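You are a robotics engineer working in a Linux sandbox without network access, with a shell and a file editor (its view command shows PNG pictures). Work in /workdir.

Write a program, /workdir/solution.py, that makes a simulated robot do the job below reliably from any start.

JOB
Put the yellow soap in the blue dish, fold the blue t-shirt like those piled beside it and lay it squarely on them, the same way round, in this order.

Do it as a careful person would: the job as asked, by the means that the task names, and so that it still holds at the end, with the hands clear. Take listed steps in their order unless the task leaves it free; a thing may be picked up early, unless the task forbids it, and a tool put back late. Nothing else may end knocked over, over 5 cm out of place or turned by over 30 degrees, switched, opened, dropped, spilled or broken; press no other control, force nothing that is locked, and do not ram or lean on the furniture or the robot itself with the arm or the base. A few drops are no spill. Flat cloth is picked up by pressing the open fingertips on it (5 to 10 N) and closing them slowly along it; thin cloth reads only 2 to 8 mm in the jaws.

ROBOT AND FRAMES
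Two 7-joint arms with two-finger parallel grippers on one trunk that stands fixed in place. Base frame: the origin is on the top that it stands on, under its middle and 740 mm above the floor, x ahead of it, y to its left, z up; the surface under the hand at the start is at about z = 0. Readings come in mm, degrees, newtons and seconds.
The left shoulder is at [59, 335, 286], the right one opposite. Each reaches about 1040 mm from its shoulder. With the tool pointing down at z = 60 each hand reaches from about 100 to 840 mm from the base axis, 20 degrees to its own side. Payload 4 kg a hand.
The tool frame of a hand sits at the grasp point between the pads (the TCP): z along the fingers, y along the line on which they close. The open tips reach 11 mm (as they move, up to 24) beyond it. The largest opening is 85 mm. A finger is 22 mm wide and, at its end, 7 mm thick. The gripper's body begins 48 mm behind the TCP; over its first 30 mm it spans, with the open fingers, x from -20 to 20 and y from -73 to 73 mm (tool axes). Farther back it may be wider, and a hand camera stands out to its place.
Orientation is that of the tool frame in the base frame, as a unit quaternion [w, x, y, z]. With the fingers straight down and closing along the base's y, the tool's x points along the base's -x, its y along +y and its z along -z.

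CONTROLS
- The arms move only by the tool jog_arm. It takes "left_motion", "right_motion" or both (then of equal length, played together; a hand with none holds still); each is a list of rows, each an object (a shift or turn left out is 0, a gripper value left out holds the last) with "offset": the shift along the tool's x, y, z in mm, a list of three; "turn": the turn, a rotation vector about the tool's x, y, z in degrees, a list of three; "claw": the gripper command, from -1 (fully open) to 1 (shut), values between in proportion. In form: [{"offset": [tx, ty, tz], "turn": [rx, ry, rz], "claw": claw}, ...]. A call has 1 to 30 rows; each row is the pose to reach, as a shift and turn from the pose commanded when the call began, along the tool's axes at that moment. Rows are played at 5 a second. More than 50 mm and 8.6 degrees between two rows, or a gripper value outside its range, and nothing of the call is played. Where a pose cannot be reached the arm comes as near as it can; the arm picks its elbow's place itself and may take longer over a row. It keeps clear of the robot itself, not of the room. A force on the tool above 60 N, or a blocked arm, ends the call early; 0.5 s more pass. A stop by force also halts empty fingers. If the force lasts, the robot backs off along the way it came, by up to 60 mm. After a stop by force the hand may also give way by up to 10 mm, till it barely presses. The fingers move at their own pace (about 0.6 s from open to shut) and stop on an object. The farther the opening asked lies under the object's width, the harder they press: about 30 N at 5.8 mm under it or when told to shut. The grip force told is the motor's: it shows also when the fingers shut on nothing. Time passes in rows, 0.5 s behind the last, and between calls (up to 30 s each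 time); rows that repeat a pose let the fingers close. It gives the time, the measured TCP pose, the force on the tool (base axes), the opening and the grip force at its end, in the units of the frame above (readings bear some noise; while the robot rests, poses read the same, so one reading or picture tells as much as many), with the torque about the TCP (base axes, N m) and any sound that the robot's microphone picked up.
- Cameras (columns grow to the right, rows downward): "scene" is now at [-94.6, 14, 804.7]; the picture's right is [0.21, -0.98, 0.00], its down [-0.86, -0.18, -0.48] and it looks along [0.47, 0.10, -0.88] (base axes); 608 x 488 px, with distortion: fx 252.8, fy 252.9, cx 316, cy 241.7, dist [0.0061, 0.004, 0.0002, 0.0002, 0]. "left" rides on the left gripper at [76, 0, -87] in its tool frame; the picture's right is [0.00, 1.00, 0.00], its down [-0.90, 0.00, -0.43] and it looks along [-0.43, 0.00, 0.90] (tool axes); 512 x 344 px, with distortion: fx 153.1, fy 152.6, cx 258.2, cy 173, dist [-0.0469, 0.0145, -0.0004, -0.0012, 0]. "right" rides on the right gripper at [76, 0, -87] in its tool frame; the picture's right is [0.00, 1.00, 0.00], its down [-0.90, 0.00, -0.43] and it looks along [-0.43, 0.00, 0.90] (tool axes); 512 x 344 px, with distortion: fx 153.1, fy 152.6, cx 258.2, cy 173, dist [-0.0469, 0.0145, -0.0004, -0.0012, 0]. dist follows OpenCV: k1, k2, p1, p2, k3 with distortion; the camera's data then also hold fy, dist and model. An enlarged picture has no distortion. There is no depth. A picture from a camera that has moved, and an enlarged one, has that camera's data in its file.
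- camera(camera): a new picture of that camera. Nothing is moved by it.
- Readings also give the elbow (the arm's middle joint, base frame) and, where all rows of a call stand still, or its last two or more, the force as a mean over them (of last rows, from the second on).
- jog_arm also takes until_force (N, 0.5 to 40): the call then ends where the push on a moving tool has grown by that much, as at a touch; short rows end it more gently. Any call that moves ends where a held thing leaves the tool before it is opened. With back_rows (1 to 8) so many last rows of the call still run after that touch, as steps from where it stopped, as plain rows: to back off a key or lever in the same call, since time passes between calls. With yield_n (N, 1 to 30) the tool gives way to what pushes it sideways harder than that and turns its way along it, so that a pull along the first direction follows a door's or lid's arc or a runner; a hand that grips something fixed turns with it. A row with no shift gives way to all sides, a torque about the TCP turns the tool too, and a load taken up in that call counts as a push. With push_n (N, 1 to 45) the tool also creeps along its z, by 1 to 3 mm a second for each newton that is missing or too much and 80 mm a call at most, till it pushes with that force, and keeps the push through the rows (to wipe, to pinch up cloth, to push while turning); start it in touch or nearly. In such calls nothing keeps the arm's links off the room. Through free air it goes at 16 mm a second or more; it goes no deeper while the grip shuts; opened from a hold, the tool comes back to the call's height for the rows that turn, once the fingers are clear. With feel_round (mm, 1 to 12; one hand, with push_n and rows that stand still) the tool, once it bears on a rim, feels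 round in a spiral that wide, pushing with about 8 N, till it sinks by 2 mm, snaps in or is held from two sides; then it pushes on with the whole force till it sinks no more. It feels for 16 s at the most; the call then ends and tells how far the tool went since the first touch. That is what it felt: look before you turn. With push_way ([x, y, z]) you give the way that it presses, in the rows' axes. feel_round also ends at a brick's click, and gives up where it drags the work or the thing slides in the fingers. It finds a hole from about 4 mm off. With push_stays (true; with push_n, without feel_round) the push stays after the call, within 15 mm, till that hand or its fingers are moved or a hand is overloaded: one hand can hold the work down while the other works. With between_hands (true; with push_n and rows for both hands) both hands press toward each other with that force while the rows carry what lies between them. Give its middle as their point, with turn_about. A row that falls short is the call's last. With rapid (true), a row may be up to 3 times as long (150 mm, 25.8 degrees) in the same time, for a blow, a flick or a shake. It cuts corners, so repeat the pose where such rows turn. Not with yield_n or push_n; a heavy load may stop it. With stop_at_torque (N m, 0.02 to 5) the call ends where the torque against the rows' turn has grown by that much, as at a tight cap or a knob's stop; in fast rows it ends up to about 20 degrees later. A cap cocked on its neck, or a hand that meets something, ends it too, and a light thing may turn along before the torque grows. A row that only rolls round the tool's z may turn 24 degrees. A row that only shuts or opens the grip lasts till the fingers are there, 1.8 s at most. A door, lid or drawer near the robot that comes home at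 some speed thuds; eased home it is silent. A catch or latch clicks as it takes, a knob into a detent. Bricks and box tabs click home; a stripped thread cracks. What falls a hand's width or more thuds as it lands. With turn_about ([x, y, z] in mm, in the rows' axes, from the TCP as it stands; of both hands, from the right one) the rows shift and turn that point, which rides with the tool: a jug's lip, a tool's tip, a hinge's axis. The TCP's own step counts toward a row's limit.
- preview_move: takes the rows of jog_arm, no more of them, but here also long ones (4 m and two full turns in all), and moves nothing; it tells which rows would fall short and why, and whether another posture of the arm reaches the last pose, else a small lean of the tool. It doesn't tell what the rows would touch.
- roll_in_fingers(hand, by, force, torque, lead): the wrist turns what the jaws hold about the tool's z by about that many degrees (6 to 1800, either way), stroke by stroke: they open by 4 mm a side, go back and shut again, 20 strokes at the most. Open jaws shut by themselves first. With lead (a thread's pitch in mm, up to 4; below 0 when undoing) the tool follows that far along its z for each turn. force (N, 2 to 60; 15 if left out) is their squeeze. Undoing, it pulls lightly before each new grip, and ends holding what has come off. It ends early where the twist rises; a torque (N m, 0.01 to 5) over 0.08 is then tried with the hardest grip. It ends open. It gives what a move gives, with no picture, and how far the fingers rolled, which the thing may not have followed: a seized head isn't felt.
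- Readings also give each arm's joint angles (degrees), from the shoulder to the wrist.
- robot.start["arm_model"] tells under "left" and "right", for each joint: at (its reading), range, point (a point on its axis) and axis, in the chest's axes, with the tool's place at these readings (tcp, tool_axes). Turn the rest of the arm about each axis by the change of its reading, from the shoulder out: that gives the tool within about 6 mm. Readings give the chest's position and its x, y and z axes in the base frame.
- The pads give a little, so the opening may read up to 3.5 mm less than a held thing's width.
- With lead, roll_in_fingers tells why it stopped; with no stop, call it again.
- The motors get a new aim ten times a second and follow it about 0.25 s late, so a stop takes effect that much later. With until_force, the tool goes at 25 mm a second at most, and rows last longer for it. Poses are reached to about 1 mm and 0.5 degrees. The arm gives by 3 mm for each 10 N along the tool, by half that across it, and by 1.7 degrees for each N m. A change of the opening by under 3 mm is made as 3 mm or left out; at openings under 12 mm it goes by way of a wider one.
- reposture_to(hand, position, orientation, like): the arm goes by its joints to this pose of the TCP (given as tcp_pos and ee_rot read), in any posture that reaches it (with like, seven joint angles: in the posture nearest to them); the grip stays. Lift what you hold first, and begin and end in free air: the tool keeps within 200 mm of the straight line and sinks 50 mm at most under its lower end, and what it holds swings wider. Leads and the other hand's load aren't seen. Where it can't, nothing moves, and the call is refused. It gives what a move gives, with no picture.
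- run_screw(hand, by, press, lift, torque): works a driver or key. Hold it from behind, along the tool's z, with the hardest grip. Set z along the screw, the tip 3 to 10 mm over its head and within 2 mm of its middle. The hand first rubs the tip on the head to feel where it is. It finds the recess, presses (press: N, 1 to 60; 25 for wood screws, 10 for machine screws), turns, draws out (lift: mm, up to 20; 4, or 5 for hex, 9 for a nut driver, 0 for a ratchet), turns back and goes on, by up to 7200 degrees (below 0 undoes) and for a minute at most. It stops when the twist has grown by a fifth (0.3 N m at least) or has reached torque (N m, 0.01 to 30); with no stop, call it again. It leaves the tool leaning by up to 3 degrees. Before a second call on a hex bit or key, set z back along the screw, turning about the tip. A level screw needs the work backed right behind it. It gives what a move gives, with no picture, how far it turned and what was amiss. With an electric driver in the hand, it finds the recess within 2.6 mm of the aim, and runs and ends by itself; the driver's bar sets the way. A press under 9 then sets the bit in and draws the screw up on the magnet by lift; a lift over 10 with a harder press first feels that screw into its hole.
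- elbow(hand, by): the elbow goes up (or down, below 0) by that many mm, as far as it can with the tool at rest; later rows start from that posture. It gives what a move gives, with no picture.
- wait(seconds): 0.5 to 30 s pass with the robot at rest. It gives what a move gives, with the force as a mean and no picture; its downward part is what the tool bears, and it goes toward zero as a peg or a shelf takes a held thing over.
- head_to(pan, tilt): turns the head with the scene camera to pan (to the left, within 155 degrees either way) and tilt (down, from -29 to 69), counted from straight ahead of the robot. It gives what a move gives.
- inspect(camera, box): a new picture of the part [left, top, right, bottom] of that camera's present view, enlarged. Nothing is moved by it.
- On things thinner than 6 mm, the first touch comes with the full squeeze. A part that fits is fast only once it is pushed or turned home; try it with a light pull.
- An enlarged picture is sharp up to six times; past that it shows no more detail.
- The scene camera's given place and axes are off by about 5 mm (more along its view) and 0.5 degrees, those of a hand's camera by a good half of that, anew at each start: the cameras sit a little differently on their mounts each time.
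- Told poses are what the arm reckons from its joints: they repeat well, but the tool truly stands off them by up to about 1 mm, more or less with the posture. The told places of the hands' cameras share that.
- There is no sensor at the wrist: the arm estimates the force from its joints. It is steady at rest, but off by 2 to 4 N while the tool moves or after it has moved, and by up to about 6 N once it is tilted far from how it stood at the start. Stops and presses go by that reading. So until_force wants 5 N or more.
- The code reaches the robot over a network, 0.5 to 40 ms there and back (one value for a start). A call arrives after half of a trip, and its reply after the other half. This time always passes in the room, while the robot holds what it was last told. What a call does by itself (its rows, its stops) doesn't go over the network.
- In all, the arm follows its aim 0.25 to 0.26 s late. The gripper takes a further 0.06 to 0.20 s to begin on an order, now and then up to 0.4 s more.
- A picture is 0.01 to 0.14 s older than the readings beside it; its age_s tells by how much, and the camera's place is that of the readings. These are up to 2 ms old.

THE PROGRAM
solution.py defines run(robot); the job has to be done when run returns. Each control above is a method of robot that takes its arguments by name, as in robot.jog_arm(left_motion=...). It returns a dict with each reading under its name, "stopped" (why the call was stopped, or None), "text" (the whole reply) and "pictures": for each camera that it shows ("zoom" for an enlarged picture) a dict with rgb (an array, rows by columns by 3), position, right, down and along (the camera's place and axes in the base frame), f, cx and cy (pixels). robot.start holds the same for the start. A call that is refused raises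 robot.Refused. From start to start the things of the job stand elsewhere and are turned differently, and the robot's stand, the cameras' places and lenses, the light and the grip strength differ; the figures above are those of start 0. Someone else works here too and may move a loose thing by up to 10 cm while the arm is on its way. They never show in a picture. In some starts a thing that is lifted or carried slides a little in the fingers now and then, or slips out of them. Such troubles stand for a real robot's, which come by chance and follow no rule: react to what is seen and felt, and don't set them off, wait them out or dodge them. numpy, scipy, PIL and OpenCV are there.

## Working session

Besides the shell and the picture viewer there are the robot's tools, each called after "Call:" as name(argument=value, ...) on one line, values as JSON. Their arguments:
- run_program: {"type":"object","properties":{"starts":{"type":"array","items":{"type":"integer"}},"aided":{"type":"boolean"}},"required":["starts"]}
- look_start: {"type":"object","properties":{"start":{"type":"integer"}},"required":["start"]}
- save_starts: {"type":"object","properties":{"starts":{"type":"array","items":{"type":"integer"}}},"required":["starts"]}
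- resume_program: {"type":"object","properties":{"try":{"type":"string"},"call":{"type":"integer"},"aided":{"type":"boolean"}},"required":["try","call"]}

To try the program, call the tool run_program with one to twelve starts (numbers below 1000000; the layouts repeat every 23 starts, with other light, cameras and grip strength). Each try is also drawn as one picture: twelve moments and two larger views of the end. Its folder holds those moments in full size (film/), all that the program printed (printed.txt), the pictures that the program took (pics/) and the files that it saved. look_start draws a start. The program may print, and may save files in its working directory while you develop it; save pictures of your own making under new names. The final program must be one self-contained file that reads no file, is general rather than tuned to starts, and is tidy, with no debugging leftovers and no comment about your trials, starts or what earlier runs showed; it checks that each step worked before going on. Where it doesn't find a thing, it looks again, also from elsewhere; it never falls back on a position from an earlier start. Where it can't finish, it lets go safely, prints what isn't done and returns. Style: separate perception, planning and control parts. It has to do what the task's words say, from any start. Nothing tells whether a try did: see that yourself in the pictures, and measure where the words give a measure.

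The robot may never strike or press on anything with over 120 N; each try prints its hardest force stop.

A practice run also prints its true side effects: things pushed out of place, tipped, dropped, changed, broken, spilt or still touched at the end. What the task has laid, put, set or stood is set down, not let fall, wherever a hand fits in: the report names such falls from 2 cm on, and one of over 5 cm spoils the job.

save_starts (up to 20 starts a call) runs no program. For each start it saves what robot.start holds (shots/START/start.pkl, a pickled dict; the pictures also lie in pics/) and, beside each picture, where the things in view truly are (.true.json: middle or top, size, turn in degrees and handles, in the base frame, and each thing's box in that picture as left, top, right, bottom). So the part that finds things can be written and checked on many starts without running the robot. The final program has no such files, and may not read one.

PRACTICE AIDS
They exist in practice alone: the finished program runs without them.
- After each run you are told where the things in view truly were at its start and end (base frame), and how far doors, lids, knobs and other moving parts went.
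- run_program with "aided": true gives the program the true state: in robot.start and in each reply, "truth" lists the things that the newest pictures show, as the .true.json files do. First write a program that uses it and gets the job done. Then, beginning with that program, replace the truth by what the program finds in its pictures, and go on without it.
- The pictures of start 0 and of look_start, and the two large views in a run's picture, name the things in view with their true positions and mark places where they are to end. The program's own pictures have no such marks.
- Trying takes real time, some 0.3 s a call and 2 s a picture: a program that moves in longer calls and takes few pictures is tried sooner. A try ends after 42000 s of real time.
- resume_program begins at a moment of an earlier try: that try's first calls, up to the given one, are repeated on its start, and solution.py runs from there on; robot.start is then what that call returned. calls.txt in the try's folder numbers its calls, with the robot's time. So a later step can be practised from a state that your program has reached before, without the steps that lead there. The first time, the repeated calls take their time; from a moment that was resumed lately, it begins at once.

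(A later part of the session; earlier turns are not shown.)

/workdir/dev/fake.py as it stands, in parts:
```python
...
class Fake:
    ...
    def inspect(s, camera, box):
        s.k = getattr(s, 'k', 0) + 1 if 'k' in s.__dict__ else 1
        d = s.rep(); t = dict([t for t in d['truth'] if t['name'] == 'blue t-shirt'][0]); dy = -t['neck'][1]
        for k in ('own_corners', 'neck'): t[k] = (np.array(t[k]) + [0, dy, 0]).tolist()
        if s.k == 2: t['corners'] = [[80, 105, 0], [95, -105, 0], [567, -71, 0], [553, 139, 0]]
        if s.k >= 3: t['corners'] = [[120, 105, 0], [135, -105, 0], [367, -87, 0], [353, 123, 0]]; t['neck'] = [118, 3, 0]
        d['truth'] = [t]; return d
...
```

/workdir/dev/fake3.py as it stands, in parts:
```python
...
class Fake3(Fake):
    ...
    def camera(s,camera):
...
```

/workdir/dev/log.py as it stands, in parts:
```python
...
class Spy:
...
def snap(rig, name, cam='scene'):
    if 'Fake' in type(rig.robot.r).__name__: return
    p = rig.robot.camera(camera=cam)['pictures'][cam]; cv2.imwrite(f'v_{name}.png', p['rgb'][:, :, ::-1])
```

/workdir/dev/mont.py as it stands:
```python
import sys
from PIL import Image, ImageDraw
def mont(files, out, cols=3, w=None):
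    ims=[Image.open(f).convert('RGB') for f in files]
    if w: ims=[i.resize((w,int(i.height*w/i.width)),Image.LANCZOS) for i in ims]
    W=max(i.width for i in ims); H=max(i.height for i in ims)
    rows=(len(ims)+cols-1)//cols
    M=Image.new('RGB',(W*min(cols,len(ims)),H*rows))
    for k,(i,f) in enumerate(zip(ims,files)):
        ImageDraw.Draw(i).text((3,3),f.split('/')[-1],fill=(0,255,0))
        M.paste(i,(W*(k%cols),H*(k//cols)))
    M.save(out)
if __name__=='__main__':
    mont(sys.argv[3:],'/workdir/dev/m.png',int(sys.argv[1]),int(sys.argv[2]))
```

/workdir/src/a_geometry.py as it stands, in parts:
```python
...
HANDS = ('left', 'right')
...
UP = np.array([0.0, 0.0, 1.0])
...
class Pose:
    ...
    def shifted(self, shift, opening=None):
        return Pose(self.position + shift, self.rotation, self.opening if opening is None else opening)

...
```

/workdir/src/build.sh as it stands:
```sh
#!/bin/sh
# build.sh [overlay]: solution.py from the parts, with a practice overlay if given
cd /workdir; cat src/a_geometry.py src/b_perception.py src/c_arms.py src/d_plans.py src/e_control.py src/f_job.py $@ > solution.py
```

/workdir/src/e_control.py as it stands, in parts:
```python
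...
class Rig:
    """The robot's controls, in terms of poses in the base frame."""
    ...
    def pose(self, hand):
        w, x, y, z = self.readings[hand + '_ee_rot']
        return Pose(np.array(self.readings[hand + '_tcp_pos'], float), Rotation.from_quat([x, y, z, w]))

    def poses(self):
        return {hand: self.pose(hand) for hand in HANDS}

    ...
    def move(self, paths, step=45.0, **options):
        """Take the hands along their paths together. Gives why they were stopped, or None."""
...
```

```bash
cd /workdir; cat src/e_control.py src/f_job.py; cat dev/log.py dev/o_r1.py
```

```text
# ======================================================================== control

MAX_ROWS = 30
SAFE_ROOM = 20.0
TURN_PRESS = 11.0


class Rig:
    """The robot's controls, in terms of poses in the base frame."""

    def __init__(self, robot):
        self.robot, self.readings = robot, robot.start
        self.arms = {hand: Arm(robot.start, hand) for hand in HANDS}

    def pose(self, hand):
        w, x, y, z = self.readings[hand + '_ee_rot']
        return Pose(np.array(self.readings[hand + '_tcp_pos'], float), Rotation.from_quat([x, y, z, w]))

    def poses(self):
        return {hand: self.pose(hand) for hand in HANDS}

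    def joints(self):
        return {hand: np.array(self.readings[hand + '_joint angles'], float) for hand in HANDS}

    def opening(self, hand):
        return self.readings[hand + '_grip_width']

    def view(self, hand, height):
        """What this hand's camera sees now, as a top view of the plane at this height."""
        balls = [ball for other, joints in self.joints().items()
                 for ball in list(zip(self.arms[other].balls(joints), BALL_RADII))[:20 if other == hand else None]]
        return TopView(self.robot.camera(camera=hand)['pictures'][hand], balls, height)

    def row(self, hand, goal):
        start = self.pose(hand)
        back = start.rotation.inv()
        row = {'offset': back.apply(goal.position - start.position).tolist(),
               'turn': (back * goal.rotation).as_rotvec(degrees=True).tolist()}
        if goal.opening is not None:
            row['claw'] = float(np.clip(1 - 2 * goal.opening / FULL_OPENING, -1, 1))
        return row

    def move(self, paths, step=45.0, **options):
        """Take the hands along their paths together. Gives why they were stopped, or None."""
        rows = in_steps(self.poses(), paths, step)
        while count := len(next(iter(rows.values()))):
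            count = math.ceil(count / math.ceil(count / MAX_ROWS))
            motions = {hand + '_motion': [self.row(hand, pose) for pose in rows[hand][:count]] for hand in rows}
            self.readings = self.robot.jog_arm(**motions, **options)
            if self.readings['stopped']:
                return self.readings['stopped']
            miss = max(np.linalg.norm(self.pose(hand).position - rows[hand][count - 1].position) for hand in rows)
            if miss > 20 and 'push_n' not in options:
                return 'a pose was out of reach'
            rows = in_steps(self.poses(), {hand: rows[hand][count:] for hand in rows}, 49.0, 8.5)
        return None

    def must_move(self, paths, step=45.0):
        if stopped := self.move(paths, step):
            raise Failure(stopped)

    def lift_clear(self):
        """Raise the hands that are low, straight up."""
        for _ in range(3):
            low = {hand: [pose.shifted((TRAVEL_HEIGHT - pose.position[2]) * UP)]
                   for hand, pose in self.poses().items() if pose.position[2] < TRAVEL_HEIGHT - 15}
            if low:
                self.move(low)

    def travel(self, hand, goal, joints):
        """Take one hand through the air to the goal, and its arm into this posture."""
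        now = self.pose(hand)
        if np.linalg.norm(now.position - goal.position) > 3 or (now.rotation.inv() * goal.rotation).magnitude() > 0.03:
            self.move({hand: self.arms[hand].swing(now, goal) + [goal]}, 49.0)
        if np.abs(self.joints()[hand] - joints).max() > 14:
            x, y, z, w = goal.rotation.as_quat().tolist()
            try:
                self.readings = self.robot.reposture_to(hand=hand, position=goal.position.tolist(),
                                                        orientation=[w, x, y, z], like=joints.tolist())
            except self.robot.Refused:
                pass
        return np.linalg.norm(self.pose(hand).position - goal.position) < 8

    def approach(self, paths, may_flip=True):
        """Bring the hands to the starts of their paths, a hand without one to rest. Tells which are flipped."""
        count = len(next(iter(paths.values()), [None]))
        paths = {hand: paths.get(hand) or [rest_pose(self.arms[hand])] * count for hand in HANDS}
        self.lift_clear()
        sweeps, room = choose_postures(self.arms, self.joints(), paths, may_flip)
        if room < -10:
            raise Failure('the arms cannot reach there')
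        for attempt in range(3):
            order, way = choose_order(self.arms, self.joints(), self.poses(), sweeps)
            if attempt or way < min(SAFE_ROOM, room - 5):
                self.withdraw()
                order, way = choose_order(self.arms, self.joints(), self.poses(), sweeps)
            if all(self.travel(hand, sweeps[hand].path[0], sweeps[hand].joints[0]) for hand in order):
                return {hand: sweeps[hand].path is not paths[hand] for hand in HANDS}
        raise Failure('the arms found no way there')

    def withdraw(self):
        """Take both hands to their places of rest."""
        self.lift_clear()
        paths = {hand: [rest_pose(self.arms[hand])] for hand in HANDS}
        sweeps, _ = choose_postures(self.arms, self.joints(), paths, may_flip=False)
        for hand in choose_order(self.arms, self.joints(), self.poses(), sweeps)[0]:
            self.travel(hand, paths[hand][0], sweeps[hand].joints[0])

    def look(self, hand, spot, distance, height, facing=None):
        """A top view of the plane at this height, from this far above the spot."""
        self.approach({hand: [camera_pose(self.arms[hand], spot, height + distance, facing)]}, may_flip=False)
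        return self.view(hand, height)

    def feel_down(self, hand, depth, step=4.0):
        """Lower the hand by this much at most. Tells whether it met something."""
        return self.move({hand: [self.pose(hand).shifted(-depth * UP)]}, step, until_force=6) is not None

    def reach_cloth(self, paths):
        """Bring the fingertips down on the cloth. Gives the paths in the finger order that the arms took."""
        flipped = self.approach({hand: path.outline() for hand, path in paths.items()})
        paths = {hand: path.flipped() if flipped[hand] else path for hand, path in paths.items()}
        self.must_move(stage(paths, 'reach'), 30.0)
        return paths

    def holds_cloth(self, hand):
        return 1.0 < self.opening(hand) < 25.0

    def let_go(self, hands=HANDS, opening=60.0):
        """Open the fingers where they are, and go up."""
        self.move({hand: [self.pose(hand).shifted(0, max(opening, self.opening(hand)))] * 2 for hand in hands})
        self.lift_clear()

    def move_cloth(self, paths):
        """Pinch, carry and release. Tells whether every hand got hold of the cloth."""
        paths = self.reach_cloth(paths)
        self.move(stage(paths, 'pinch'), push_n=7)
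        if not all(self.holds_cloth(hand) for hand in paths):
            self.let_go(paths)
            return False
        self.carry(stage(paths, 'carry'))
        self.move(stage(paths, 'release'), 25.0)
        return True

    def carry(self, paths):
        """Follow the paths for as long as a hand holds the cloth."""
        while stopped := self.move(paths, 35.0):
            holding = [hand for hand in paths if self.holds_cloth(hand)]
            if len(holding) in (0, len(paths)):
                raise Failure(stopped)
            done = min(range(len(paths[holding[0]])),
                       key=lambda k: np.linalg.norm(paths[holding[0]][k].position - self.pose(holding[0]).position))
            paths = {hand: path[done:] for hand, path in paths.items()}

    def slide_cloth(self, paths):
        """Press the open fingertips on the cloth, and take it along over the table."""
        paths = self.reach_cloth(paths)
        self.move({hand: [path.reach[-1]] * 5 + path.carry for hand, path in paths.items()}, push_n=TURN_PRESS)
        self.lift_clear()


def stage(paths, name):
    return {hand: getattr(path, name) for hand, path in paths.items()}


# ======================================================================== the job

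LOOKOUTS = ((340, 470), (320, 0), (340, -470), (180, 640), (430, 230), (430, -230), (180, -640))
LOOKOUT_HEIGHT = 500.0
TRIES = 4


def hand_for(spot):
    return 'left' if spot[1] > 180 else 'right'


class Job:
    def __init__(self, robot):
        self.rig = Rig(robot)
        self.survey = []
        self.pile = None
        self.shirt_yaw = self.half_width = self.hem_line = None

    # ------------------------------------------------------------ looking

    def leads(self, find, height, hint):
        """Places worth a close look: the hint, then what pictures from high up show, the earlier ones first."""
        if hint is not None:
            yield hint
        fresh = (self.look_out(np.array([*spot, 0.0])) for spot in LOOKOUTS)
        for view in itertools.chain(list(self.survey), fresh):
            if sighting := find(view.at(height)):
                yield sighting.box.origin

    def look_out(self, spot):
        self.survey.insert(0, self.rig.look(hand_for(spot), spot, LOOKOUT_HEIGHT, 0.0))
        return self.survey[0]

    def locate(self, name, find, height, distance, hint=None, facing=None):
        """See the whole thing from right above it."""
        for spot in self.leads(find, height, hint):
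            for attempt in range(3):
                try:
                    view = self.rig.look(hand_for(spot), spot, distance * (1 + 0.07 * attempt), height, facing)
                except Failure:
                    break
                if (sighting := find(view)) is None:
                    break
                if sighting.patch.whole and np.linalg.norm(sighting.box.origin - flat(spot)) < 0.25 * distance:
                    return sighting
                spot = sighting.box.origin
        raise Failure(f'the {name} was not found')

    def locate_pile(self):
        height = self.pile.top if self.pile else PILE_GUESS
        sighting = self.locate('pile', find_pile, height - PILE_EDGE, 350, self.pile and self.pile.origin)
        self.pile = replace(sighting.box, top=height)
        return sighting

    def locate_cloth(self, height, distance, hint=None):
        return self.locate('blue t-shirt', find_cloth, height, distance, hint, 0.0)

    def measure_pile(self):
        """Find the pile, and feel how high it is."""
        sighting = self.locate_pile()
        hand, spot = hand_for(self.pile.origin), self.pile.point(0.2 * self.pile.length, 0)
        above = fingertip_pose(spot + (PILE_GUESS + 45) * UP, np.cross(spot - self.rig.arms[hand].shoulder, UP), 0)
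        self.rig.approach({hand: [above.shifted(60 * UP), above]})
        self.rig.must_move({hand: [replace(self.rig.pose(hand), position=above.position)]})
        if not self.rig.feel_down(hand, PILE_GUESS + 40):
            raise Failure('the top of the pile was not felt')
        top = self.rig.pose(hand).position[2] - above.position[2] + PILE_GUESS + 45
        self.pile = replace((find_pile(sighting.view.at(top - PILE_EDGE)) or sighting).box, top=top)

    # ------------------------------------------------------------ the soap

    def put_soap_in_dish(self):
        self.measure_pile()
        dish_spot = soap_spot = None
        for _ in range(TRIES + 2):
            dish = self.locate('dish', find_dish, DISH_TOP, 210, dish_spot)
            if soap_lies_in(dish):
                return
            if nearby := find_soap(dish.view.at(SOAP_TOP)):
                soap_spot = nearby.box.origin
            soap = self.locate('soap', find_soap, SOAP_TOP, 200, soap_spot).box
            dish_spot, soap_spot = dish.box.origin, soap.origin
            hand = hand_for(soap.origin)
            outward = azimuth(dish_spot - self.rig.arms[hand].shoulder)
            dish = dish.box.facing(outward + np.clip(wrap(azimuth(dish_spot - soap_spot) - outward), -45, 45))
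            if soap := self.pick_soap(hand, soap.facing(outward + wrap(dish.yaw - outward) / 2), dish):
                self.place_soap(hand, soap, dish)
        raise Failure('the soap did not come to lie in the dish')

    def pick_soap(self, hand, soap, dish):
        """Gives where the bar lay, if it is now in the fingers."""
        rig = self.rig
        rig.approach({hand: [camera_pose(rig.arms[hand], soap.origin, 210, soap.yaw)]}, may_flip=False)
        rig.must_move({hand: [camera_pose(rig.arms[hand], soap.origin, 175, soap.yaw)] * 2})
        again = find_soap(rig.view(hand, SOAP_TOP))
        if again is None or not again.patch.whole or abs(wrap(again.box.yaw - soap.yaw, 180)) > 30:
            return None
        soap = again.box.facing(soap.yaw)
        opening = min(soap.width + (12 if dish.outside(soap.origin) < 10 else 24), FULL_OPENING)
        rig.must_move({hand: [replace(soap_hold(soap, height, soap.width), opening=opening) for height in (70, 48)]})
        rig.feel_down(hand, 48 - SOAP_GRIP_HEIGHT)
        rig.move({hand: [rig.pose(hand).shifted(0, 0)] * 2})
        if not 0.5 * soap.width < rig.opening(hand) < soap.width + 8:
            rig.let_go([hand], opening)
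            return None
        return soap

    def place_soap(self, hand, soap, dish):
        """Carry the bar low, see that the dish is still there, and feel the bar down into it, or else back."""
        rig, width = self.rig, self.rig.opening(hand)
        gripped = rig.pose(hand).position[2] - soap_hold(soap, 0, width).position[2]
        high = gripped + soap_lift(soap, dish, self.pile)
        short_of_dish = soap_hold(dish, high, width).shifted(-(CAMERA_OFFSET[0] + 5) * dish.along)
        if not rig.move({hand: [soap_hold(soap, high, width), short_of_dish, short_of_dish]}, 30.0):
            goal = dish if dish_is_at(rig.view(hand, DISH_TOP), dish) else soap
            rig.move({hand: [soap_hold(goal, high, width), soap_hold(goal, gripped + 32, width)]}, 25.0)
        if rig.opening(hand) > width - 10:
            rig.feel_down(hand, rig.pose(hand).position[2] - soap_hold(dish, 2, width).position[2], 3.0)
        rig.let_go([hand], width + 9)

    # ------------------------------------------------------------ the shirt

    def fold_sides(self):
        """Fold both sides in, to the pile's width."""
        cloth = self.locate_cloth(3, 540)
        outline, yaw = cloth.patch.outline, mirror_axis(cloth.patch)
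        edges = [side_edge(outline, Frame(np.zeros(3), yaw), side) for side in (1, -1)]
        body = Frame((edges[0].origin + edges[1].origin) / 2, edges[0].yaw + wrap(edges[1].yaw - edges[0].yaw) / 2)
        half_width = body.local(edges[0].origin)[1]
        self.shirt_yaw, self.hem_line = body.yaw, body.origin[0]
        neck = body.point(body.local(outline)[:, 0].min(), 0)
        first = -1 if neck[1] > 0 else 1
        flap = half_width - self.pile.width / 2 - CREASE_ALLOWANCE
        cloth = self.fold_side(cloth, first, flap, np.array([0, -neck[1], 0.0]))
        return self.fold_side(cloth, -first, flap, np.zeros(3))

    def fold_side(self, cloth, side, flap, drag):
        for _ in range(TRIES):
            wing = find_wing(cloth.patch.outline, self.shirt_yaw, side)
            if wing is None:
                raise Failure('a sleeve was not found')
            folded = self.rig.move_cloth(plan_side_fold(wing, side, flap, drag))
            cloth = self.locate_cloth(6, 540, cloth.box.origin + folded * (drag - 80 * wing.outward))
            if folded:
                return cloth
        raise Failure('the side of the shirt could not be gripped')

    def fold_hem(self, cloth):
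        for _ in range(TRIES):
            strip = fit_box(cloth.patch, self.shirt_yaw)
            if self.rig.move_cloth(plan_hem_fold(strip, cloth.patch.outline)):
                self.shirt_yaw = strip.yaw
                return self.locate_cloth(12, 380, strip.point(HEM_DRAG - strip.length / 4, 0))
            cloth = self.locate_cloth(6, 540, cloth.box.origin)
        raise Failure('the hem could not be gripped')

    def turn_packet(self, cloth):
        """Turn the folded shirt on the table, so that its folded edge faces the robot."""
        hand = OTHER[hand_for(self.pile.origin)]
        packet = fit_packet(cloth.patch, self.shirt_yaw)
        goal = np.array([self.hem_line - packet.length / 2 - 10, 100 * np.sign(self.pile.origin[1]), 0])
        angle = -SIDE[hand] * 180 - packet.yaw
        for _ in range(TRIES):
            self.rig.slide_cloth({hand: plan_turn(packet, goal, angle)})
            cloth = self.locate_cloth(12, 380, goal)
            packet = fit_packet(cloth.patch, -0.1 * angle)
            angle, self.shirt_yaw = -packet.yaw, packet.yaw
            if abs(angle) < 15 and np.linalg.norm(packet.origin - goal) < 40:
                return cloth
        raise Failure('the folded shirt could not be turned')

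    def lay_on_pile(self, cloth):
        for _ in range(TRIES):
            self.locate_pile()
            packet = fit_packet(cloth.patch, self.shirt_yaw)
            paths = {hand: plan_lay(self.rig.arms, hand, packet, cloth.patch.outline, self.pile) for hand in HANDS}
            if self.rig.move_cloth(paths):
                return self.locate_on_pile()
            cloth = self.locate_cloth(12, 380, packet.origin)
        raise Failure('the folded shirt could not be gripped')

    def locate_on_pile(self):
        return self.locate('blue t-shirt', find_cloth, self.pile.top + 8, 332, self.pile.origin)

    def fold_and_pile(self):
        self.lay_on_pile(self.turn_packet(self.fold_hem(self.fold_sides())))


def run(robot):
    job = Job(robot)
    job.put_soap_in_dish()
    job.fold_and_pile()
    job.rig.withdraw()


# ---- practice overlay: logging
import time, pickle, builtins, traceback, os
T0 = time.time(); _LOG = open('log.txt', 'w', buffering=1); TRUTH = {}; STATE = {'n': 0}
def log(*a): builtins.print(*a, file=_LOG)
def rr(x): return np.round(np.asarray(x, float)).astype(int).tolist()
class Spy:
    def __init__(s, r): s.r = r; s.start = r.start; s.Refused = r.Refused
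    def __getattr__(s, k):
        def call(**kw):
            STATE['n'] += 1
            try: rep = getattr(s.r, k)(**kw)
            except s.r.Refused as e:
                log(STATE['n'], k, 'REFUSED', e); raise
            for t in rep.get('truth') or []: TRUTH[t['name']] = t
            if 'clock' in rep and k != 'camera':
                hs = [h for h in HANDS if h + '_motion' in kw or kw.get('hand') == h]
                log(STATE['n'], k[:3], f"t={rep['clock']} real={time.time()-T0:.0f}", *[f"{h[0].upper()}{rr(rep[h+'_tcp_pos'])} F{rr(rep[h+'_wrist_force'])} w={rep[h+'_grip_width']} g={rep[h+'_finger_force']}" for h in hs],
                    *[x for x in kw if 'motion' not in x and k == 'jog_arm'], rep['stopped'] or '', *[l for l in rep['text'].split('\n') if 'reach' in l or 'short' in l or 'would' in l or 'ound' in l])
            return rep
        return call
_locate = Job.locate
def locate(self, name, *a, **k):
    s = _locate(self, name, *a, **k); b = s.box
    t = TRUTH.get({'pile': 'folded red t-shirt', 'dish': 'blue dish', 'soap': 'yellow soap'}.get(name, name))
    log('SEEN', name, rr(b.origin[:2]), rr([b.yaw, b.length, b.width]), 'truth', t and {k: (rr(v) if not isinstance(v, str) else v) for k, v in t.items() if k != 'name' and not isinstance(v, dict)})
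    if 't-shirt' in name:
        STATE['v'] = STATE.get('v', 0) + 1
        pickle.dump({'picture': s.view.picture, 'balls': s.view.balls, 'height': s.view.height, 'truth': dict(TRUTH), 'box': (b.origin, b.yaw)}, open(f'cloth{STATE["v"]}.pkl', 'wb'))
    return s
Job.locate = locate
def which(robot):
    for s in range(20):
        if np.allclose(pickle.load(open(f'/workdir/shots/{s}/start.pkl', 'rb'))['left_tcp_pos'], robot.start['left_tcp_pos'], atol=1): return s
def snap(rig, name, cam='scene'):
    if 'Fake' in type(rig.robot.r).__name__: return
    p = rig.robot.camera(camera=cam)['pictures'][cam]; cv2.imwrite(f'v_{name}.png', p['rgb'][:, :, ::-1])
def run(robot):
    rig = Rig(Spy(robot)); P = rig.poses(); ahead = np.array([0.07, -1, 0])
    snap(rig, 'a0', 'right')
    for k, (a, up, w) in enumerate(((0, 0, 16), (12, 2, 40), (34, 8, 40), (26, 25, 40), (26, 85, 40), (26, 85, 85), (26, 150, 85))):
        rig.move({h: [P[h].shifted(a * ahead + up * UP, w)] for h in HANDS}, 25.0); snap(rig, f'a{k + 1}', 'right')
```

```bash
cd /workdir; grep -n "" runs/013_start6/calls.txt | sed -n 48,62p | cut -c1-220; sed -n 35,70p runs/013_start6/log.txt | cut -c1-220
```

```text
48:48 113.2 s camera
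49:49 116.4 s jog_arm
50:50 118.4 s reposture_to
51:51 121.7 s jog_arm
52:52 123.2 s jog_arm
53:53 126.1 s jog_arm
54:54 129.4 s jog_arm
55:55 131.9 s jog_arm
56:56 135.7 s jog_arm
57:57 138.6 s reposture_to
58:58 142.1 s jog_arm
59:59 142.1 s camera
60:60 147.5 s jog_arm
61:61 149.0 s reposture_to
62:62 154.5 s jog_arm
SEEN blue t-shirt [315, 65] [0, 510, 556] truth {'centre': [301, 69, 2], 'corners': [[155, 334, 3], [194, -213, 3], [573, -94, 3], [547, 270, 2]], 'top_z': 7, 'own_corners': [[547, 270, 2], [573, -94, 3], [194, -213, 3],
38 jog t=82.0 real=347 R[551, -85, 126] F[-1, 1, 1] w=40.4 g=0.1 
39 rep t=84.5 real=356 R[552, -85, 126] F[0, 0, 1] w=40.4 g=0.0 
40 jog t=90.2 real=376 L[226, -191, 129] F[-1, 0, 0] w=40.8 g=0.0 
41 jog t=91.7 real=405 L[226, -191, 26] F[0, -1, -1] w=40.8 g=0.2 R[552, -85, 28] F[0, 1, 1] w=40.4 g=0.0 
42 jog t=94.6 real=698 L[217, -179, 26] F[1, -2, 6] w=4.4 g=4.5 R[552, -68, 26] F[0, -2, 7] w=4.8 g=7.1 push_n 
43 jog t=98.1 real=1008 L[195, 37, 33] F[1, 0, -1] w=4.4 g=3.9 R[543, -24, 32] F[1, 0, 2] w=4.8 g=6.9 
44 jog t=100.7 real=1142 L[195, 61, 121] F[0, -1, -2] w=40.4 g=0.1 R[543, 1, 121] F[2, 1, 0] w=39.6 g=0.0 
45 jog t=106.2 real=1216 L[393, 430, 233] F[1, -1, -1] w=85.2 g=0.1 
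46 jog t=110.5 real=1231 R[277, 87, 458] F[0, 1, 0] w=85.2 g=0.1 
47 rep t=113.2 real=1241 R[278, 87, 459] F[-1, 1, -1] w=85.2 g=0.1 
SEEN blue t-shirt [315, 107] [0, 498, 372] truth {'centre': [302, 56, 4], 'corners': [[162, 286, 2], [89, -79, 5], [564, -57, 9], [554, 214, 2]], 'top_z': 21, 'own_corners': [[554, 214, 2], [555, 12, 17], [185, 96, 9], [
49 jog t=116.4 real=1253 L[531, 206, 126] F[-1, 0, 0] w=40.4 g=0.0 
50 rep t=118.4 real=1259 L[532, 206, 127] F[0, 0, -1] w=40.4 g=0.1 
51 jog t=121.7 real=1270 R[197, 276, 127] F[0, 0, 0] w=40.4 g=0.1 
52 jog t=123.2 real=1288 L[534, 206, 26] F[-1, -1, -1] w=40.4 g=0.0 R[196, 275, 27] F[0, 0, 0] w=40.4 g=0.1 
53 jog t=126.1 real=1422 L[534, 188, 26] F[1, 2, 8] w=4.8 g=4.8 R[188, 261, 26] F[0, 3, 6] w=1.6 g=32.4 push_n 
54 jog t=129.4 real=1608 L[537, 86, 33] F[-1, 1, -1] w=4.8 g=5.7 R[195, -9, 34] F[1, 1, 2] w=1.6 g=32.4 
55 jog t=131.9 real=1713 L[539, 62, 122] F[0, 0, -2] w=39.6 g=0.0 R[198, -33, 121] F[1, 0, 0] w=39.6 g=0.1 
56 jog t=135.7 real=1852 L[392, 431, 232] F[0, -1, -1] w=84.8 g=0.1 
57 rep t=138.6 real=2012 L[392, 431, 233] F[0, -1, -1] w=84.8 g=0.1 
58 jog t=142.1 real=2245 R[286, 28, 458] F[0, 1, 1] w=84.8 g=0.0 
SEEN blue t-shirt [319, 17] [0, 496, 182] truth {'centre': [306, 18, 10], 'corners': [[66, 71, 8], [86, -72, 5], [566, -53, 8], [554, 102, 11]], 'top_z': 55, 'own_corners': [[532, 18, 16], [554, 16, 16], [184, 54, 16], [
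60 jog t=147.5 real=2269 R[552, -28, 128] F[0, 1, 1] w=52.0 g=0.2 
61 rep t=149.0 real=2275 R[552, -29, 129] F[1, 1, 0] w=52.0 g=0.0 
62 jog t=154.5 real=2298 L[544, 76, 128] F[-1, 1, -1] w=52.0 g=0.1 
63 reposture_to REFUSED it found no way there; nothing moved
64 jog t=156.8 real=2344 L[544, 76, 29] F[0, 0, -1] w=52.0 g=0.0 R[552, -29, 29] F[-2, 0, 1] w=52.0 g=0.4 
65 jog t=160.3 real=2615 L[522, 75, 28] F[3, 2, 7] w=6.4 g=9.7 R[530, -30, 28] F[2, -2, 6] w=5.2 g=6.9 push_n 
66 jog t=165.7 real=2963 L[161, 58, 46] F[-1, 2, 0] w=4.4 g=32.9 R[167, -48, 46] F[2, -2, 4] w=5.2 g=8.6 
67 jog t=168.0 real=3130 L[138, 57, 133] F[-1, 5, -2] w=40.4 g=0.0 R[142, -49, 132] F[2, -4, 0] w=40.4 g=0.0 
68 jog t=174.4 real=3179 L[391, 430, 237] F[0, -2, -2] w=85.2 g=0.1 
69 rep t=177.8 real=3192 L[392, 431, 233] F[0, -1, -2] w=85.2 g=0.0 
70 jog t=183.9 real=3213 R[391, -431, 235] F[1, 0, 1] w=85.2 g=0.1 
71 rep t=187.4 real=3226 R[392, -431, 233] F[1, 2, 0] w=85.2 g=0.0 
72 jog t=192.4 real=3242 R[214, 10, 304] F[1, 0, 1] w=85.2 g=0.1 
```

Call:
resume_program(try="013_start6", call=54, aided=true)

```text
start 6: the program ran to its end; ended at 136 s after 15 calls; force stops 0; side effects: kid tee is still touched; picture: runs/014_start6/film.png
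truly, at the start (base frame, mm): yellow soap middle [500.0, 337.0, 15.0], turned 95.0 degrees; stain soap dish top [495.0, 570.0, 4.0], turned 90.0 degrees; blue t-shirt middle [301.0, 69.0, 2.0], its own corners (two of the hem, then the upper outer ends) [[547.0, 270.0, 2.0], [573.0, -94.0, 3.0], [194.0, -213.0, 3.0], [155.0, 334.0, 3.0]], the middle of its top edge [78.0, 54.0, 2.0], 100% lying open; blue dish middle [495.0, 570.0, 11.0], turned 90.0 degrees; folded red t-shirt middle [268.0, 514.0, 31.0], turned 75.0 degrees; folded white t-shirt middle [272.0, 524.0, 10.0], turned 72.0 degrees
truly, at the end (base frame, mm): yellow soap middle [499.0, 569.0, 19.0], turned -180.0 degrees; stain soap dish top [497.0, 570.0, 4.0], turned 90.0 degrees; blue t-shirt middle [299.0, 14.0, 24.0], its own corners (two of the hem, then the upper outer ends) [[532.0, 19.0, 15.0], [555.0, 15.0, 17.0], [186.0, 74.0, 23.0], [149.0, -4.0, 171.0]], the middle of its top edge [81.0, 13.0, 2.0], 41% lying open
```

```bash
cd /workdir; ls runs/014_start6 runs/014_start6/film; cat runs/014_start6/log.txt; python dev/mont.py 3 512 runs/014_start6/v_a{0,1,2,3,4,5,6,7}.png
```

```text
runs/014_start6:
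calls.txt
film
film.png
log.txt
pics
printed.txt
solution.py
v_a0.png
v_a1.png
v_a2.png
v_a3.png
v_a4.png
v_a5.png
v_a6.png
v_a7.png

runs/014_start6/film:
00_0s.png
01_15s.png
02_31s.png
03_37s.png
04_50s.png
05_63s.png
06_77s.png
07_90s.png
08_106s.png
09_113s.png
10_129s.png
11_136s.png
2 jog t=130.4 real=889 L[537, 86, 32] F[0, 0, -1] w=15.6 g=0.0 R[195, -9, 34] F[1, 1, 1] w=15.6 g=0.1 
4 jog t=131.6 real=918 L[538, 75, 35] F[0, 1, 0] w=39.6 g=0.1 R[196, -20, 35] F[1, 2, 1] w=39.6 g=0.0 
6 jog t=132.3 real=937 L[539, 52, 41] F[0, 0, -1] w=39.6 g=0.0 R[197, -43, 42] F[0, 2, 2] w=39.6 g=0.1 
8 jog t=133.0 real=955 L[539, 60, 58] F[0, -1, -2] w=39.6 g=0.0 R[197, -34, 59] F[0, 0, 0] w=39.6 g=0.0 
10 jog t=134.1 real=985 L[539, 61, 118] F[0, 0, -2] w=39.6 g=0.1 R[196, -36, 118] F[0, 0, 0] w=39.6 g=0.2 
12 jog t=135.3 real=1014 L[539, 61, 117] F[0, 0, -2] w=84.8 g=0.1 R[196, -34, 118] F[1, 1, 0] w=84.8 g=0.1 
14 jog t=136.5 real=1044 L[539, 59, 182] F[0, 0, -2] w=84.8 g=0.0 R[197, -35, 184] F[0, 2, 1] w=84.8 g=0.0 
```

View /workdir/dev/m.png

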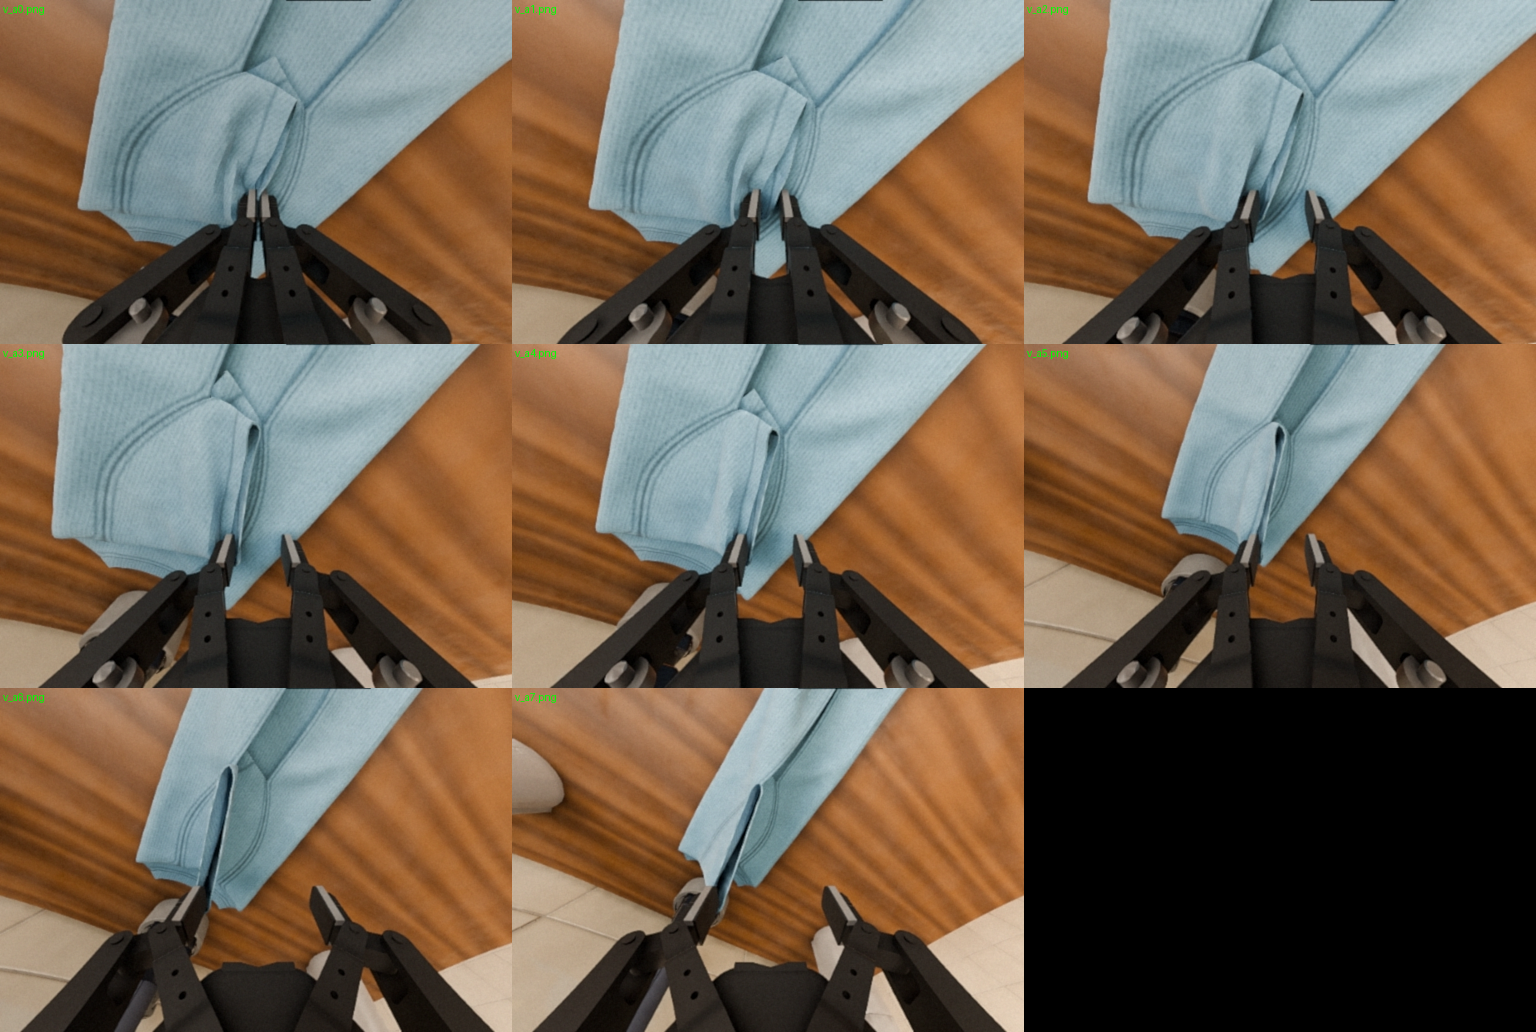

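View /workdir/runs/014_start6/film.png

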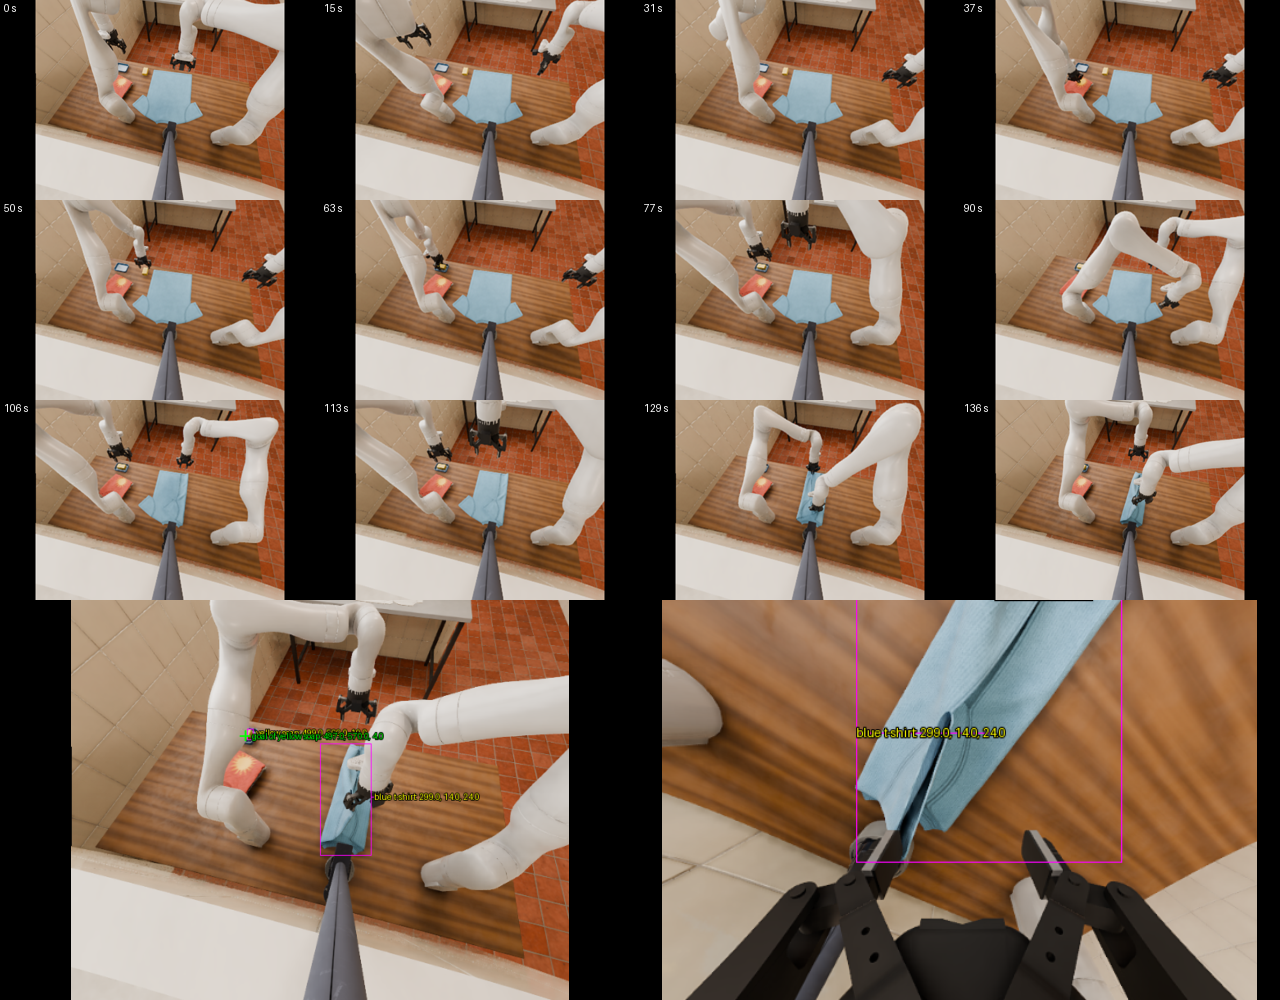

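```bash
cd /workdir; for r in 010 012 013; do for s in 0 1 2 3 4 5 6 7 8 9 10 11; do echo -n "$r/$s: "; grep push_n runs/${r}_start$s/log.txt | grep "L\[.*R\[" | sed -E 's/.*L\[([0-9-]+),[^w]*w=([0-9.]+) g=([0-9.]+) R\[([0-9-]+),[^w]*w=([0-9.]+) g=([0-9.]+).*/L\1:\2(\3) R\4:\5(\6) |/' | tr '\n' ' '; echo; done; done
cat > dev/o_r1.py <<'EOF'
def zoom(rig, name, cam, box):
    p = rig.robot.inspect(camera=cam, box=box)['pictures']['zoom']; cv2.imwrite(f'v_{name}.png', p['rgb'][:, :, ::-1])
def run(robot):
    rig = Rig(Spy(robot)); P = rig.poses(); ahead = np.array([0.07, -1, 0])
    B = [198, 150, 318, 250]
    zoom(rig, 'a0', 'right', B)
    for k, (a, up, w) in enumerate(((0, 0, 16), (12, 2, 40), (34, 8, 40), (26, 85, 40))):
        rig.move({h: [P[h].shifted(a * ahead + up * UP, w)] for h in HANDS}, 25.0); zoom(rig, f'a{k + 1}', 'right', B)
    # look at the right fingertips with the left camera
    tip = rig.pose('right').position
    rig.move({'left': [rig.pose('left').shifted(np.array([-60, 120, 20.0]))]})
    snap(rig, 'a5', 'left'); snap(rig, 'a6', 'scene')
    p = rig.robot.camera(camera='scene')['pictures']['scene']
    d = tip - np.array(p['position']); c = p['cx'] + p['f'] * (d @ p['right']) / (d @ p['along']); r = p['cy'] + p['f'] * (d @ p['down']) / (d @ p['along'])
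    zoom(rig, 'a7', 'scene', [int(c - 45), int(r - 35), int(c + 45), int(r + 35)])
EOF
src/build.sh dev/log.py dev/o_r1.py
```

```text
010/0: 
010/1: 
010/2: 
010/3: 
010/4: 
010/5: 
010/6: 
010/7: 
010/8: 
010/9: 
010/10: 
010/11: 
012/0: L219:3.6(9.8) R554:4.3(5.6) | L531:4.3(8.4) R182:3.2(5.8) | L524:4.0(29.8) R532:7.2(15.6) | L410:7.6(15.7) R354:7.9(18.1) | 
012/1: L220:2.4(39.3) R554:4.8(7.8) | L538:3.2(39.9) R191:3.2(4.2) | L528:7.6(18.0) R534:4.4(8.0) | 
012/2: L219:1.7(32.4) R554:3.5(7.3) | L535:4.9(6.9) R182:4.1(5.8) | L522:4.1(31.5) R534:5.2(8.9) | L371:7.5(17.2) R341:7.5(13.8) | 
012/3: L220:3.6(5.7) R559:4.8(6.5) | L541:4.4(8.2) R188:2.4(39.3) | L531:4.4(6.2) R540:4.4(8.9) | L360:7.6(17.5) R348:7.2(17.6) | 
012/4: L221:4.1(4.9) R557:3.7(6.4) | L540:3.1(2.9) R186:3.7(8.6) | L531:4.8(6.9) R538:4.1(27.2) | L398:6.8(23.1) R343:8.2(11.4) | 
012/5: L219:4.4(2.4) R549:3.2(21.1) | L530:2.4(20.4) R180:3.6(2.7) | L521:6.0(7.3) R529:6.0(7.7) | L378:6.8(6.5) R320:7.2(8.3) | 
012/6: 
012/7: L540:4.6(8.3) R180:3.0(3.5) | L226:2.7(28.3) R563:4.6(3.9) | L531:4.6(8.1) R544:4.9(3.1) | L354:3.4(28.7) R337:7.2(11.3) | 
012/8: L221:5.3(4.0) R555:4.3(3.3) | L539:4.3(3.3) R187:2.4(21.5) | L526:4.1(21.6) R535:3.6(22.0) | L415:7.9(18.0) R359:8.4(18.7) | 
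012/9: L219:2.3(25.9) R557:2.7(26.0) | L536:4.6(4.6) R186:1.9(25.8) | L527:5.3(4.4) R535:4.9(25.3) | L362:8.0(21.8) R353:8.7(15.7) | 
012/10: L221:2.3(36.8) R556:4.0(6.5) | L542:2.1(37.0) R189:3.6(6.9) | L526:5.7(8.2) R535:4.8(6.5) | L360:7.1(14.1) R328:7.1(13.2) | 
012/11: L217:2.0(29.7) R558:2.8(29.6) | L541:4.4(4.7) R191:3.6(4.7) | L531:6.0(9.5) R541:4.8(5.0) | L370:8.0(15.4) R347:9.6(29.1) | 
013/0: L220:2.9(5.6) R554:4.7(6.9) | L531:3.6(29.6) R179:3.6(10.3) | L521:4.0(29.9) R533:4.3(29.8) | L358:8.3(18.4) R350:7.6(16.7) | 
013/1: L222:2.4(40.1) R554:4.8(7.5) | L540:4.4(9.2) R186:2.8(39.9) | L529:6.0(10.6) R534:5.6(7.9) | L358:8.0(18.9) R345:8.0(15.1) | 
013/2: L218:1.7(31.4) R554:4.1(5.0) | L533:4.1(9.2) R182:4.1(8.7) | L525:4.9(31.5) R535:6.1(12.2) | L353:8.4(16.4) R353:8.1(13.6) | 
013/3: L219:3.2(5.0) R558:2.8(39.4) | L541:4.8(4.4) R186:2.8(39.6) | L536:4.4(4.0) R539:4.4(39.6) | L361:7.2(15.4) R354:8.0(17.5) | 
013/4: L220:3.7(8.2) R558:3.7(5.3) | L541:2.7(4.7) R183:3.7(5.3) | L530:3.7(26.7) R537:3.7(27.0) | L363:7.5(10.4) R348:8.5(17.3) | 
013/5: L221:4.8(3.1) R550:4.4(2.7) | L521:4.8(4.0) R173:4.4(2.9) | L517:4.8(21.0) R526:4.4(20.8) | L352:8.0(18.2) R340:6.8(17.3) | 
013/6: L217:4.4(4.5) R552:4.8(7.1) | L534:4.8(4.8) R188:1.6(32.4) | L522:6.4(9.7) R530:5.2(6.9) | L366:8.4(15.9) R346:7.6(13.0) | 
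013/7: L540:4.2(4.1) R178:2.3(27.8) | L224:3.4(5.4) R564:4.2(5.0) | L530:4.6(4.3) R545:4.6(27.8) | L368:6.8(22.6) R356:8.0(12.6) | 
013/8: L217:4.3(3.9) R556:3.6(21.5) | L537:4.1(3.3) R186:3.1(22.0) | L527:3.6(21.7) R537:6.0(5.2) | L362:7.7(17.7) R355:9.1(21.4) | 
013/9: L222:4.9(3.8) R558:4.9(3.9) | L538:4.2(3.9) R184:1.5(25.6) | L526:5.3(6.0) R538:4.6(5.7) | L363:8.0(13.7) R358:8.4(10.3) | 
013/10: L225:1.7(36.8) R556:2.7(36.9) | L538:4.4(8.0) R192:3.1(4.5) | L531:4.4(8.3) R536:5.2(6.4) | L369:8.4(15.2) R357:7.1(10.8) | 
013/11: L222:2.8(30.5) R558:4.4(4.3) | L541:4.4(4.6) R189:3.2(29.6) | L531:5.6(5.5) R539:4.8(7.6) | L361:7.2(10.8) R350:7.6(23.2) | grep: runs/010_start0/log.txt: No such file or directory
grep: runs/010_start1/log.txt: No such file or directory
grep: runs/010_start2/log.txt: No such file or directory
grep: runs/010_start3/log.txt: No such file or directory
grep: runs/010_start4/log.txt: No such file or directory
grep: runs/010_start5/log.txt: No such file or directory
grep: runs/010_start6/log.txt: No such file or directory
grep: runs/010_start7/log.txt: No such file or directory
grep: runs/010_start8/log.txt: No such file or directory
grep: runs/010_start9/log.txt: No such file or directory
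grep: runs/010_start10/log.txt: No such file or directory
grep: runs/010_start11/log.txt: No such file or directory
```

Call:
resume_program(try="013_start6", call=54, aided=true)

```text
start 6: the program ran to its end; ended at 136 s after 14 calls; force stops 0; side effects: kid tee is still touched; picture: runs/015_start6/film.png
truly, at the start (base frame, mm): yellow soap middle [500.0, 337.0, 15.0], turned 95.0 degrees; stain soap dish top [495.0, 570.0, 4.0], turned 90.0 degrees; blue t-shirt middle [301.0, 69.0, 2.0], its own corners (two of the hem, then the upper outer ends) [[547.0, 270.0, 2.0], [573.0, -94.0, 3.0], [194.0, -213.0, 3.0], [155.0, 334.0, 3.0]], the middle of its top edge [78.0, 54.0, 2.0], 100% lying open; blue dish middle [495.0, 570.0, 11.0], turned 90.0 degrees; folded red t-shirt middle [268.0, 514.0, 31.0], turned 75.0 degrees; folded white t-shirt middle [272.0, 524.0, 10.0], turned 72.0 degrees
truly, at the end (base frame, mm): yellow soap middle [499.0, 569.0, 19.0], turned -180.0 degrees; stain soap dish top [497.0, 570.0, 4.0], turned 90.0 degrees; blue t-shirt middle [304.0, 22.0, 11.0], its own corners (two of the hem, then the upper outer ends) [[559.0, 51.0, 17.0], [555.0, 15.0, 17.0], [187.0, 96.0, 10.0], [164.0, -23.0, 93.0]], the middle of its top edge [81.0, 13.0, 2.0], 49% lying open; folded red t-shirt middle [268.0, 514.0, 31.0], turned 75.0 degrees; blue dish middle [497.0, 570.0, 11.0], turned 90.0 degrees; folded white t-shirt middle [272.0, 524.0, 10.0], turned 72.0 degrees
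```

```bash
cd /workdir; cat runs/015_start6/log.txt; python dev/mont.py 3 512 runs/015_start6/v_a{0,1,2,3,4,5,6,7}.png
```

```text
2 jog t=130.3 real=145 L[537, 86, 32] F[-1, 1, -1] w=15.6 g=0.0 R[195, -9, 34] F[1, 1, 1] w=15.6 g=0.1 
4 jog t=131.6 real=175 L[538, 74, 35] F[0, 1, -1] w=39.6 g=0.1 R[196, -20, 35] F[0, 2, 0] w=39.6 g=0.0 
6 jog t=132.3 real=192 L[540, 52, 41] F[0, 0, -2] w=39.6 g=0.0 R[196, -43, 41] F[0, 1, 2] w=39.6 g=0.1 
8 jog t=133.6 real=220 L[539, 61, 118] F[0, -1, -3] w=39.6 g=0.1 R[196, -35, 119] F[0, 1, 0] w=39.6 g=0.0 
10 jog t=135.7 real=261 L[479, 179, 137] F[0, 0, -1] w=39.6 g=0.1 
```

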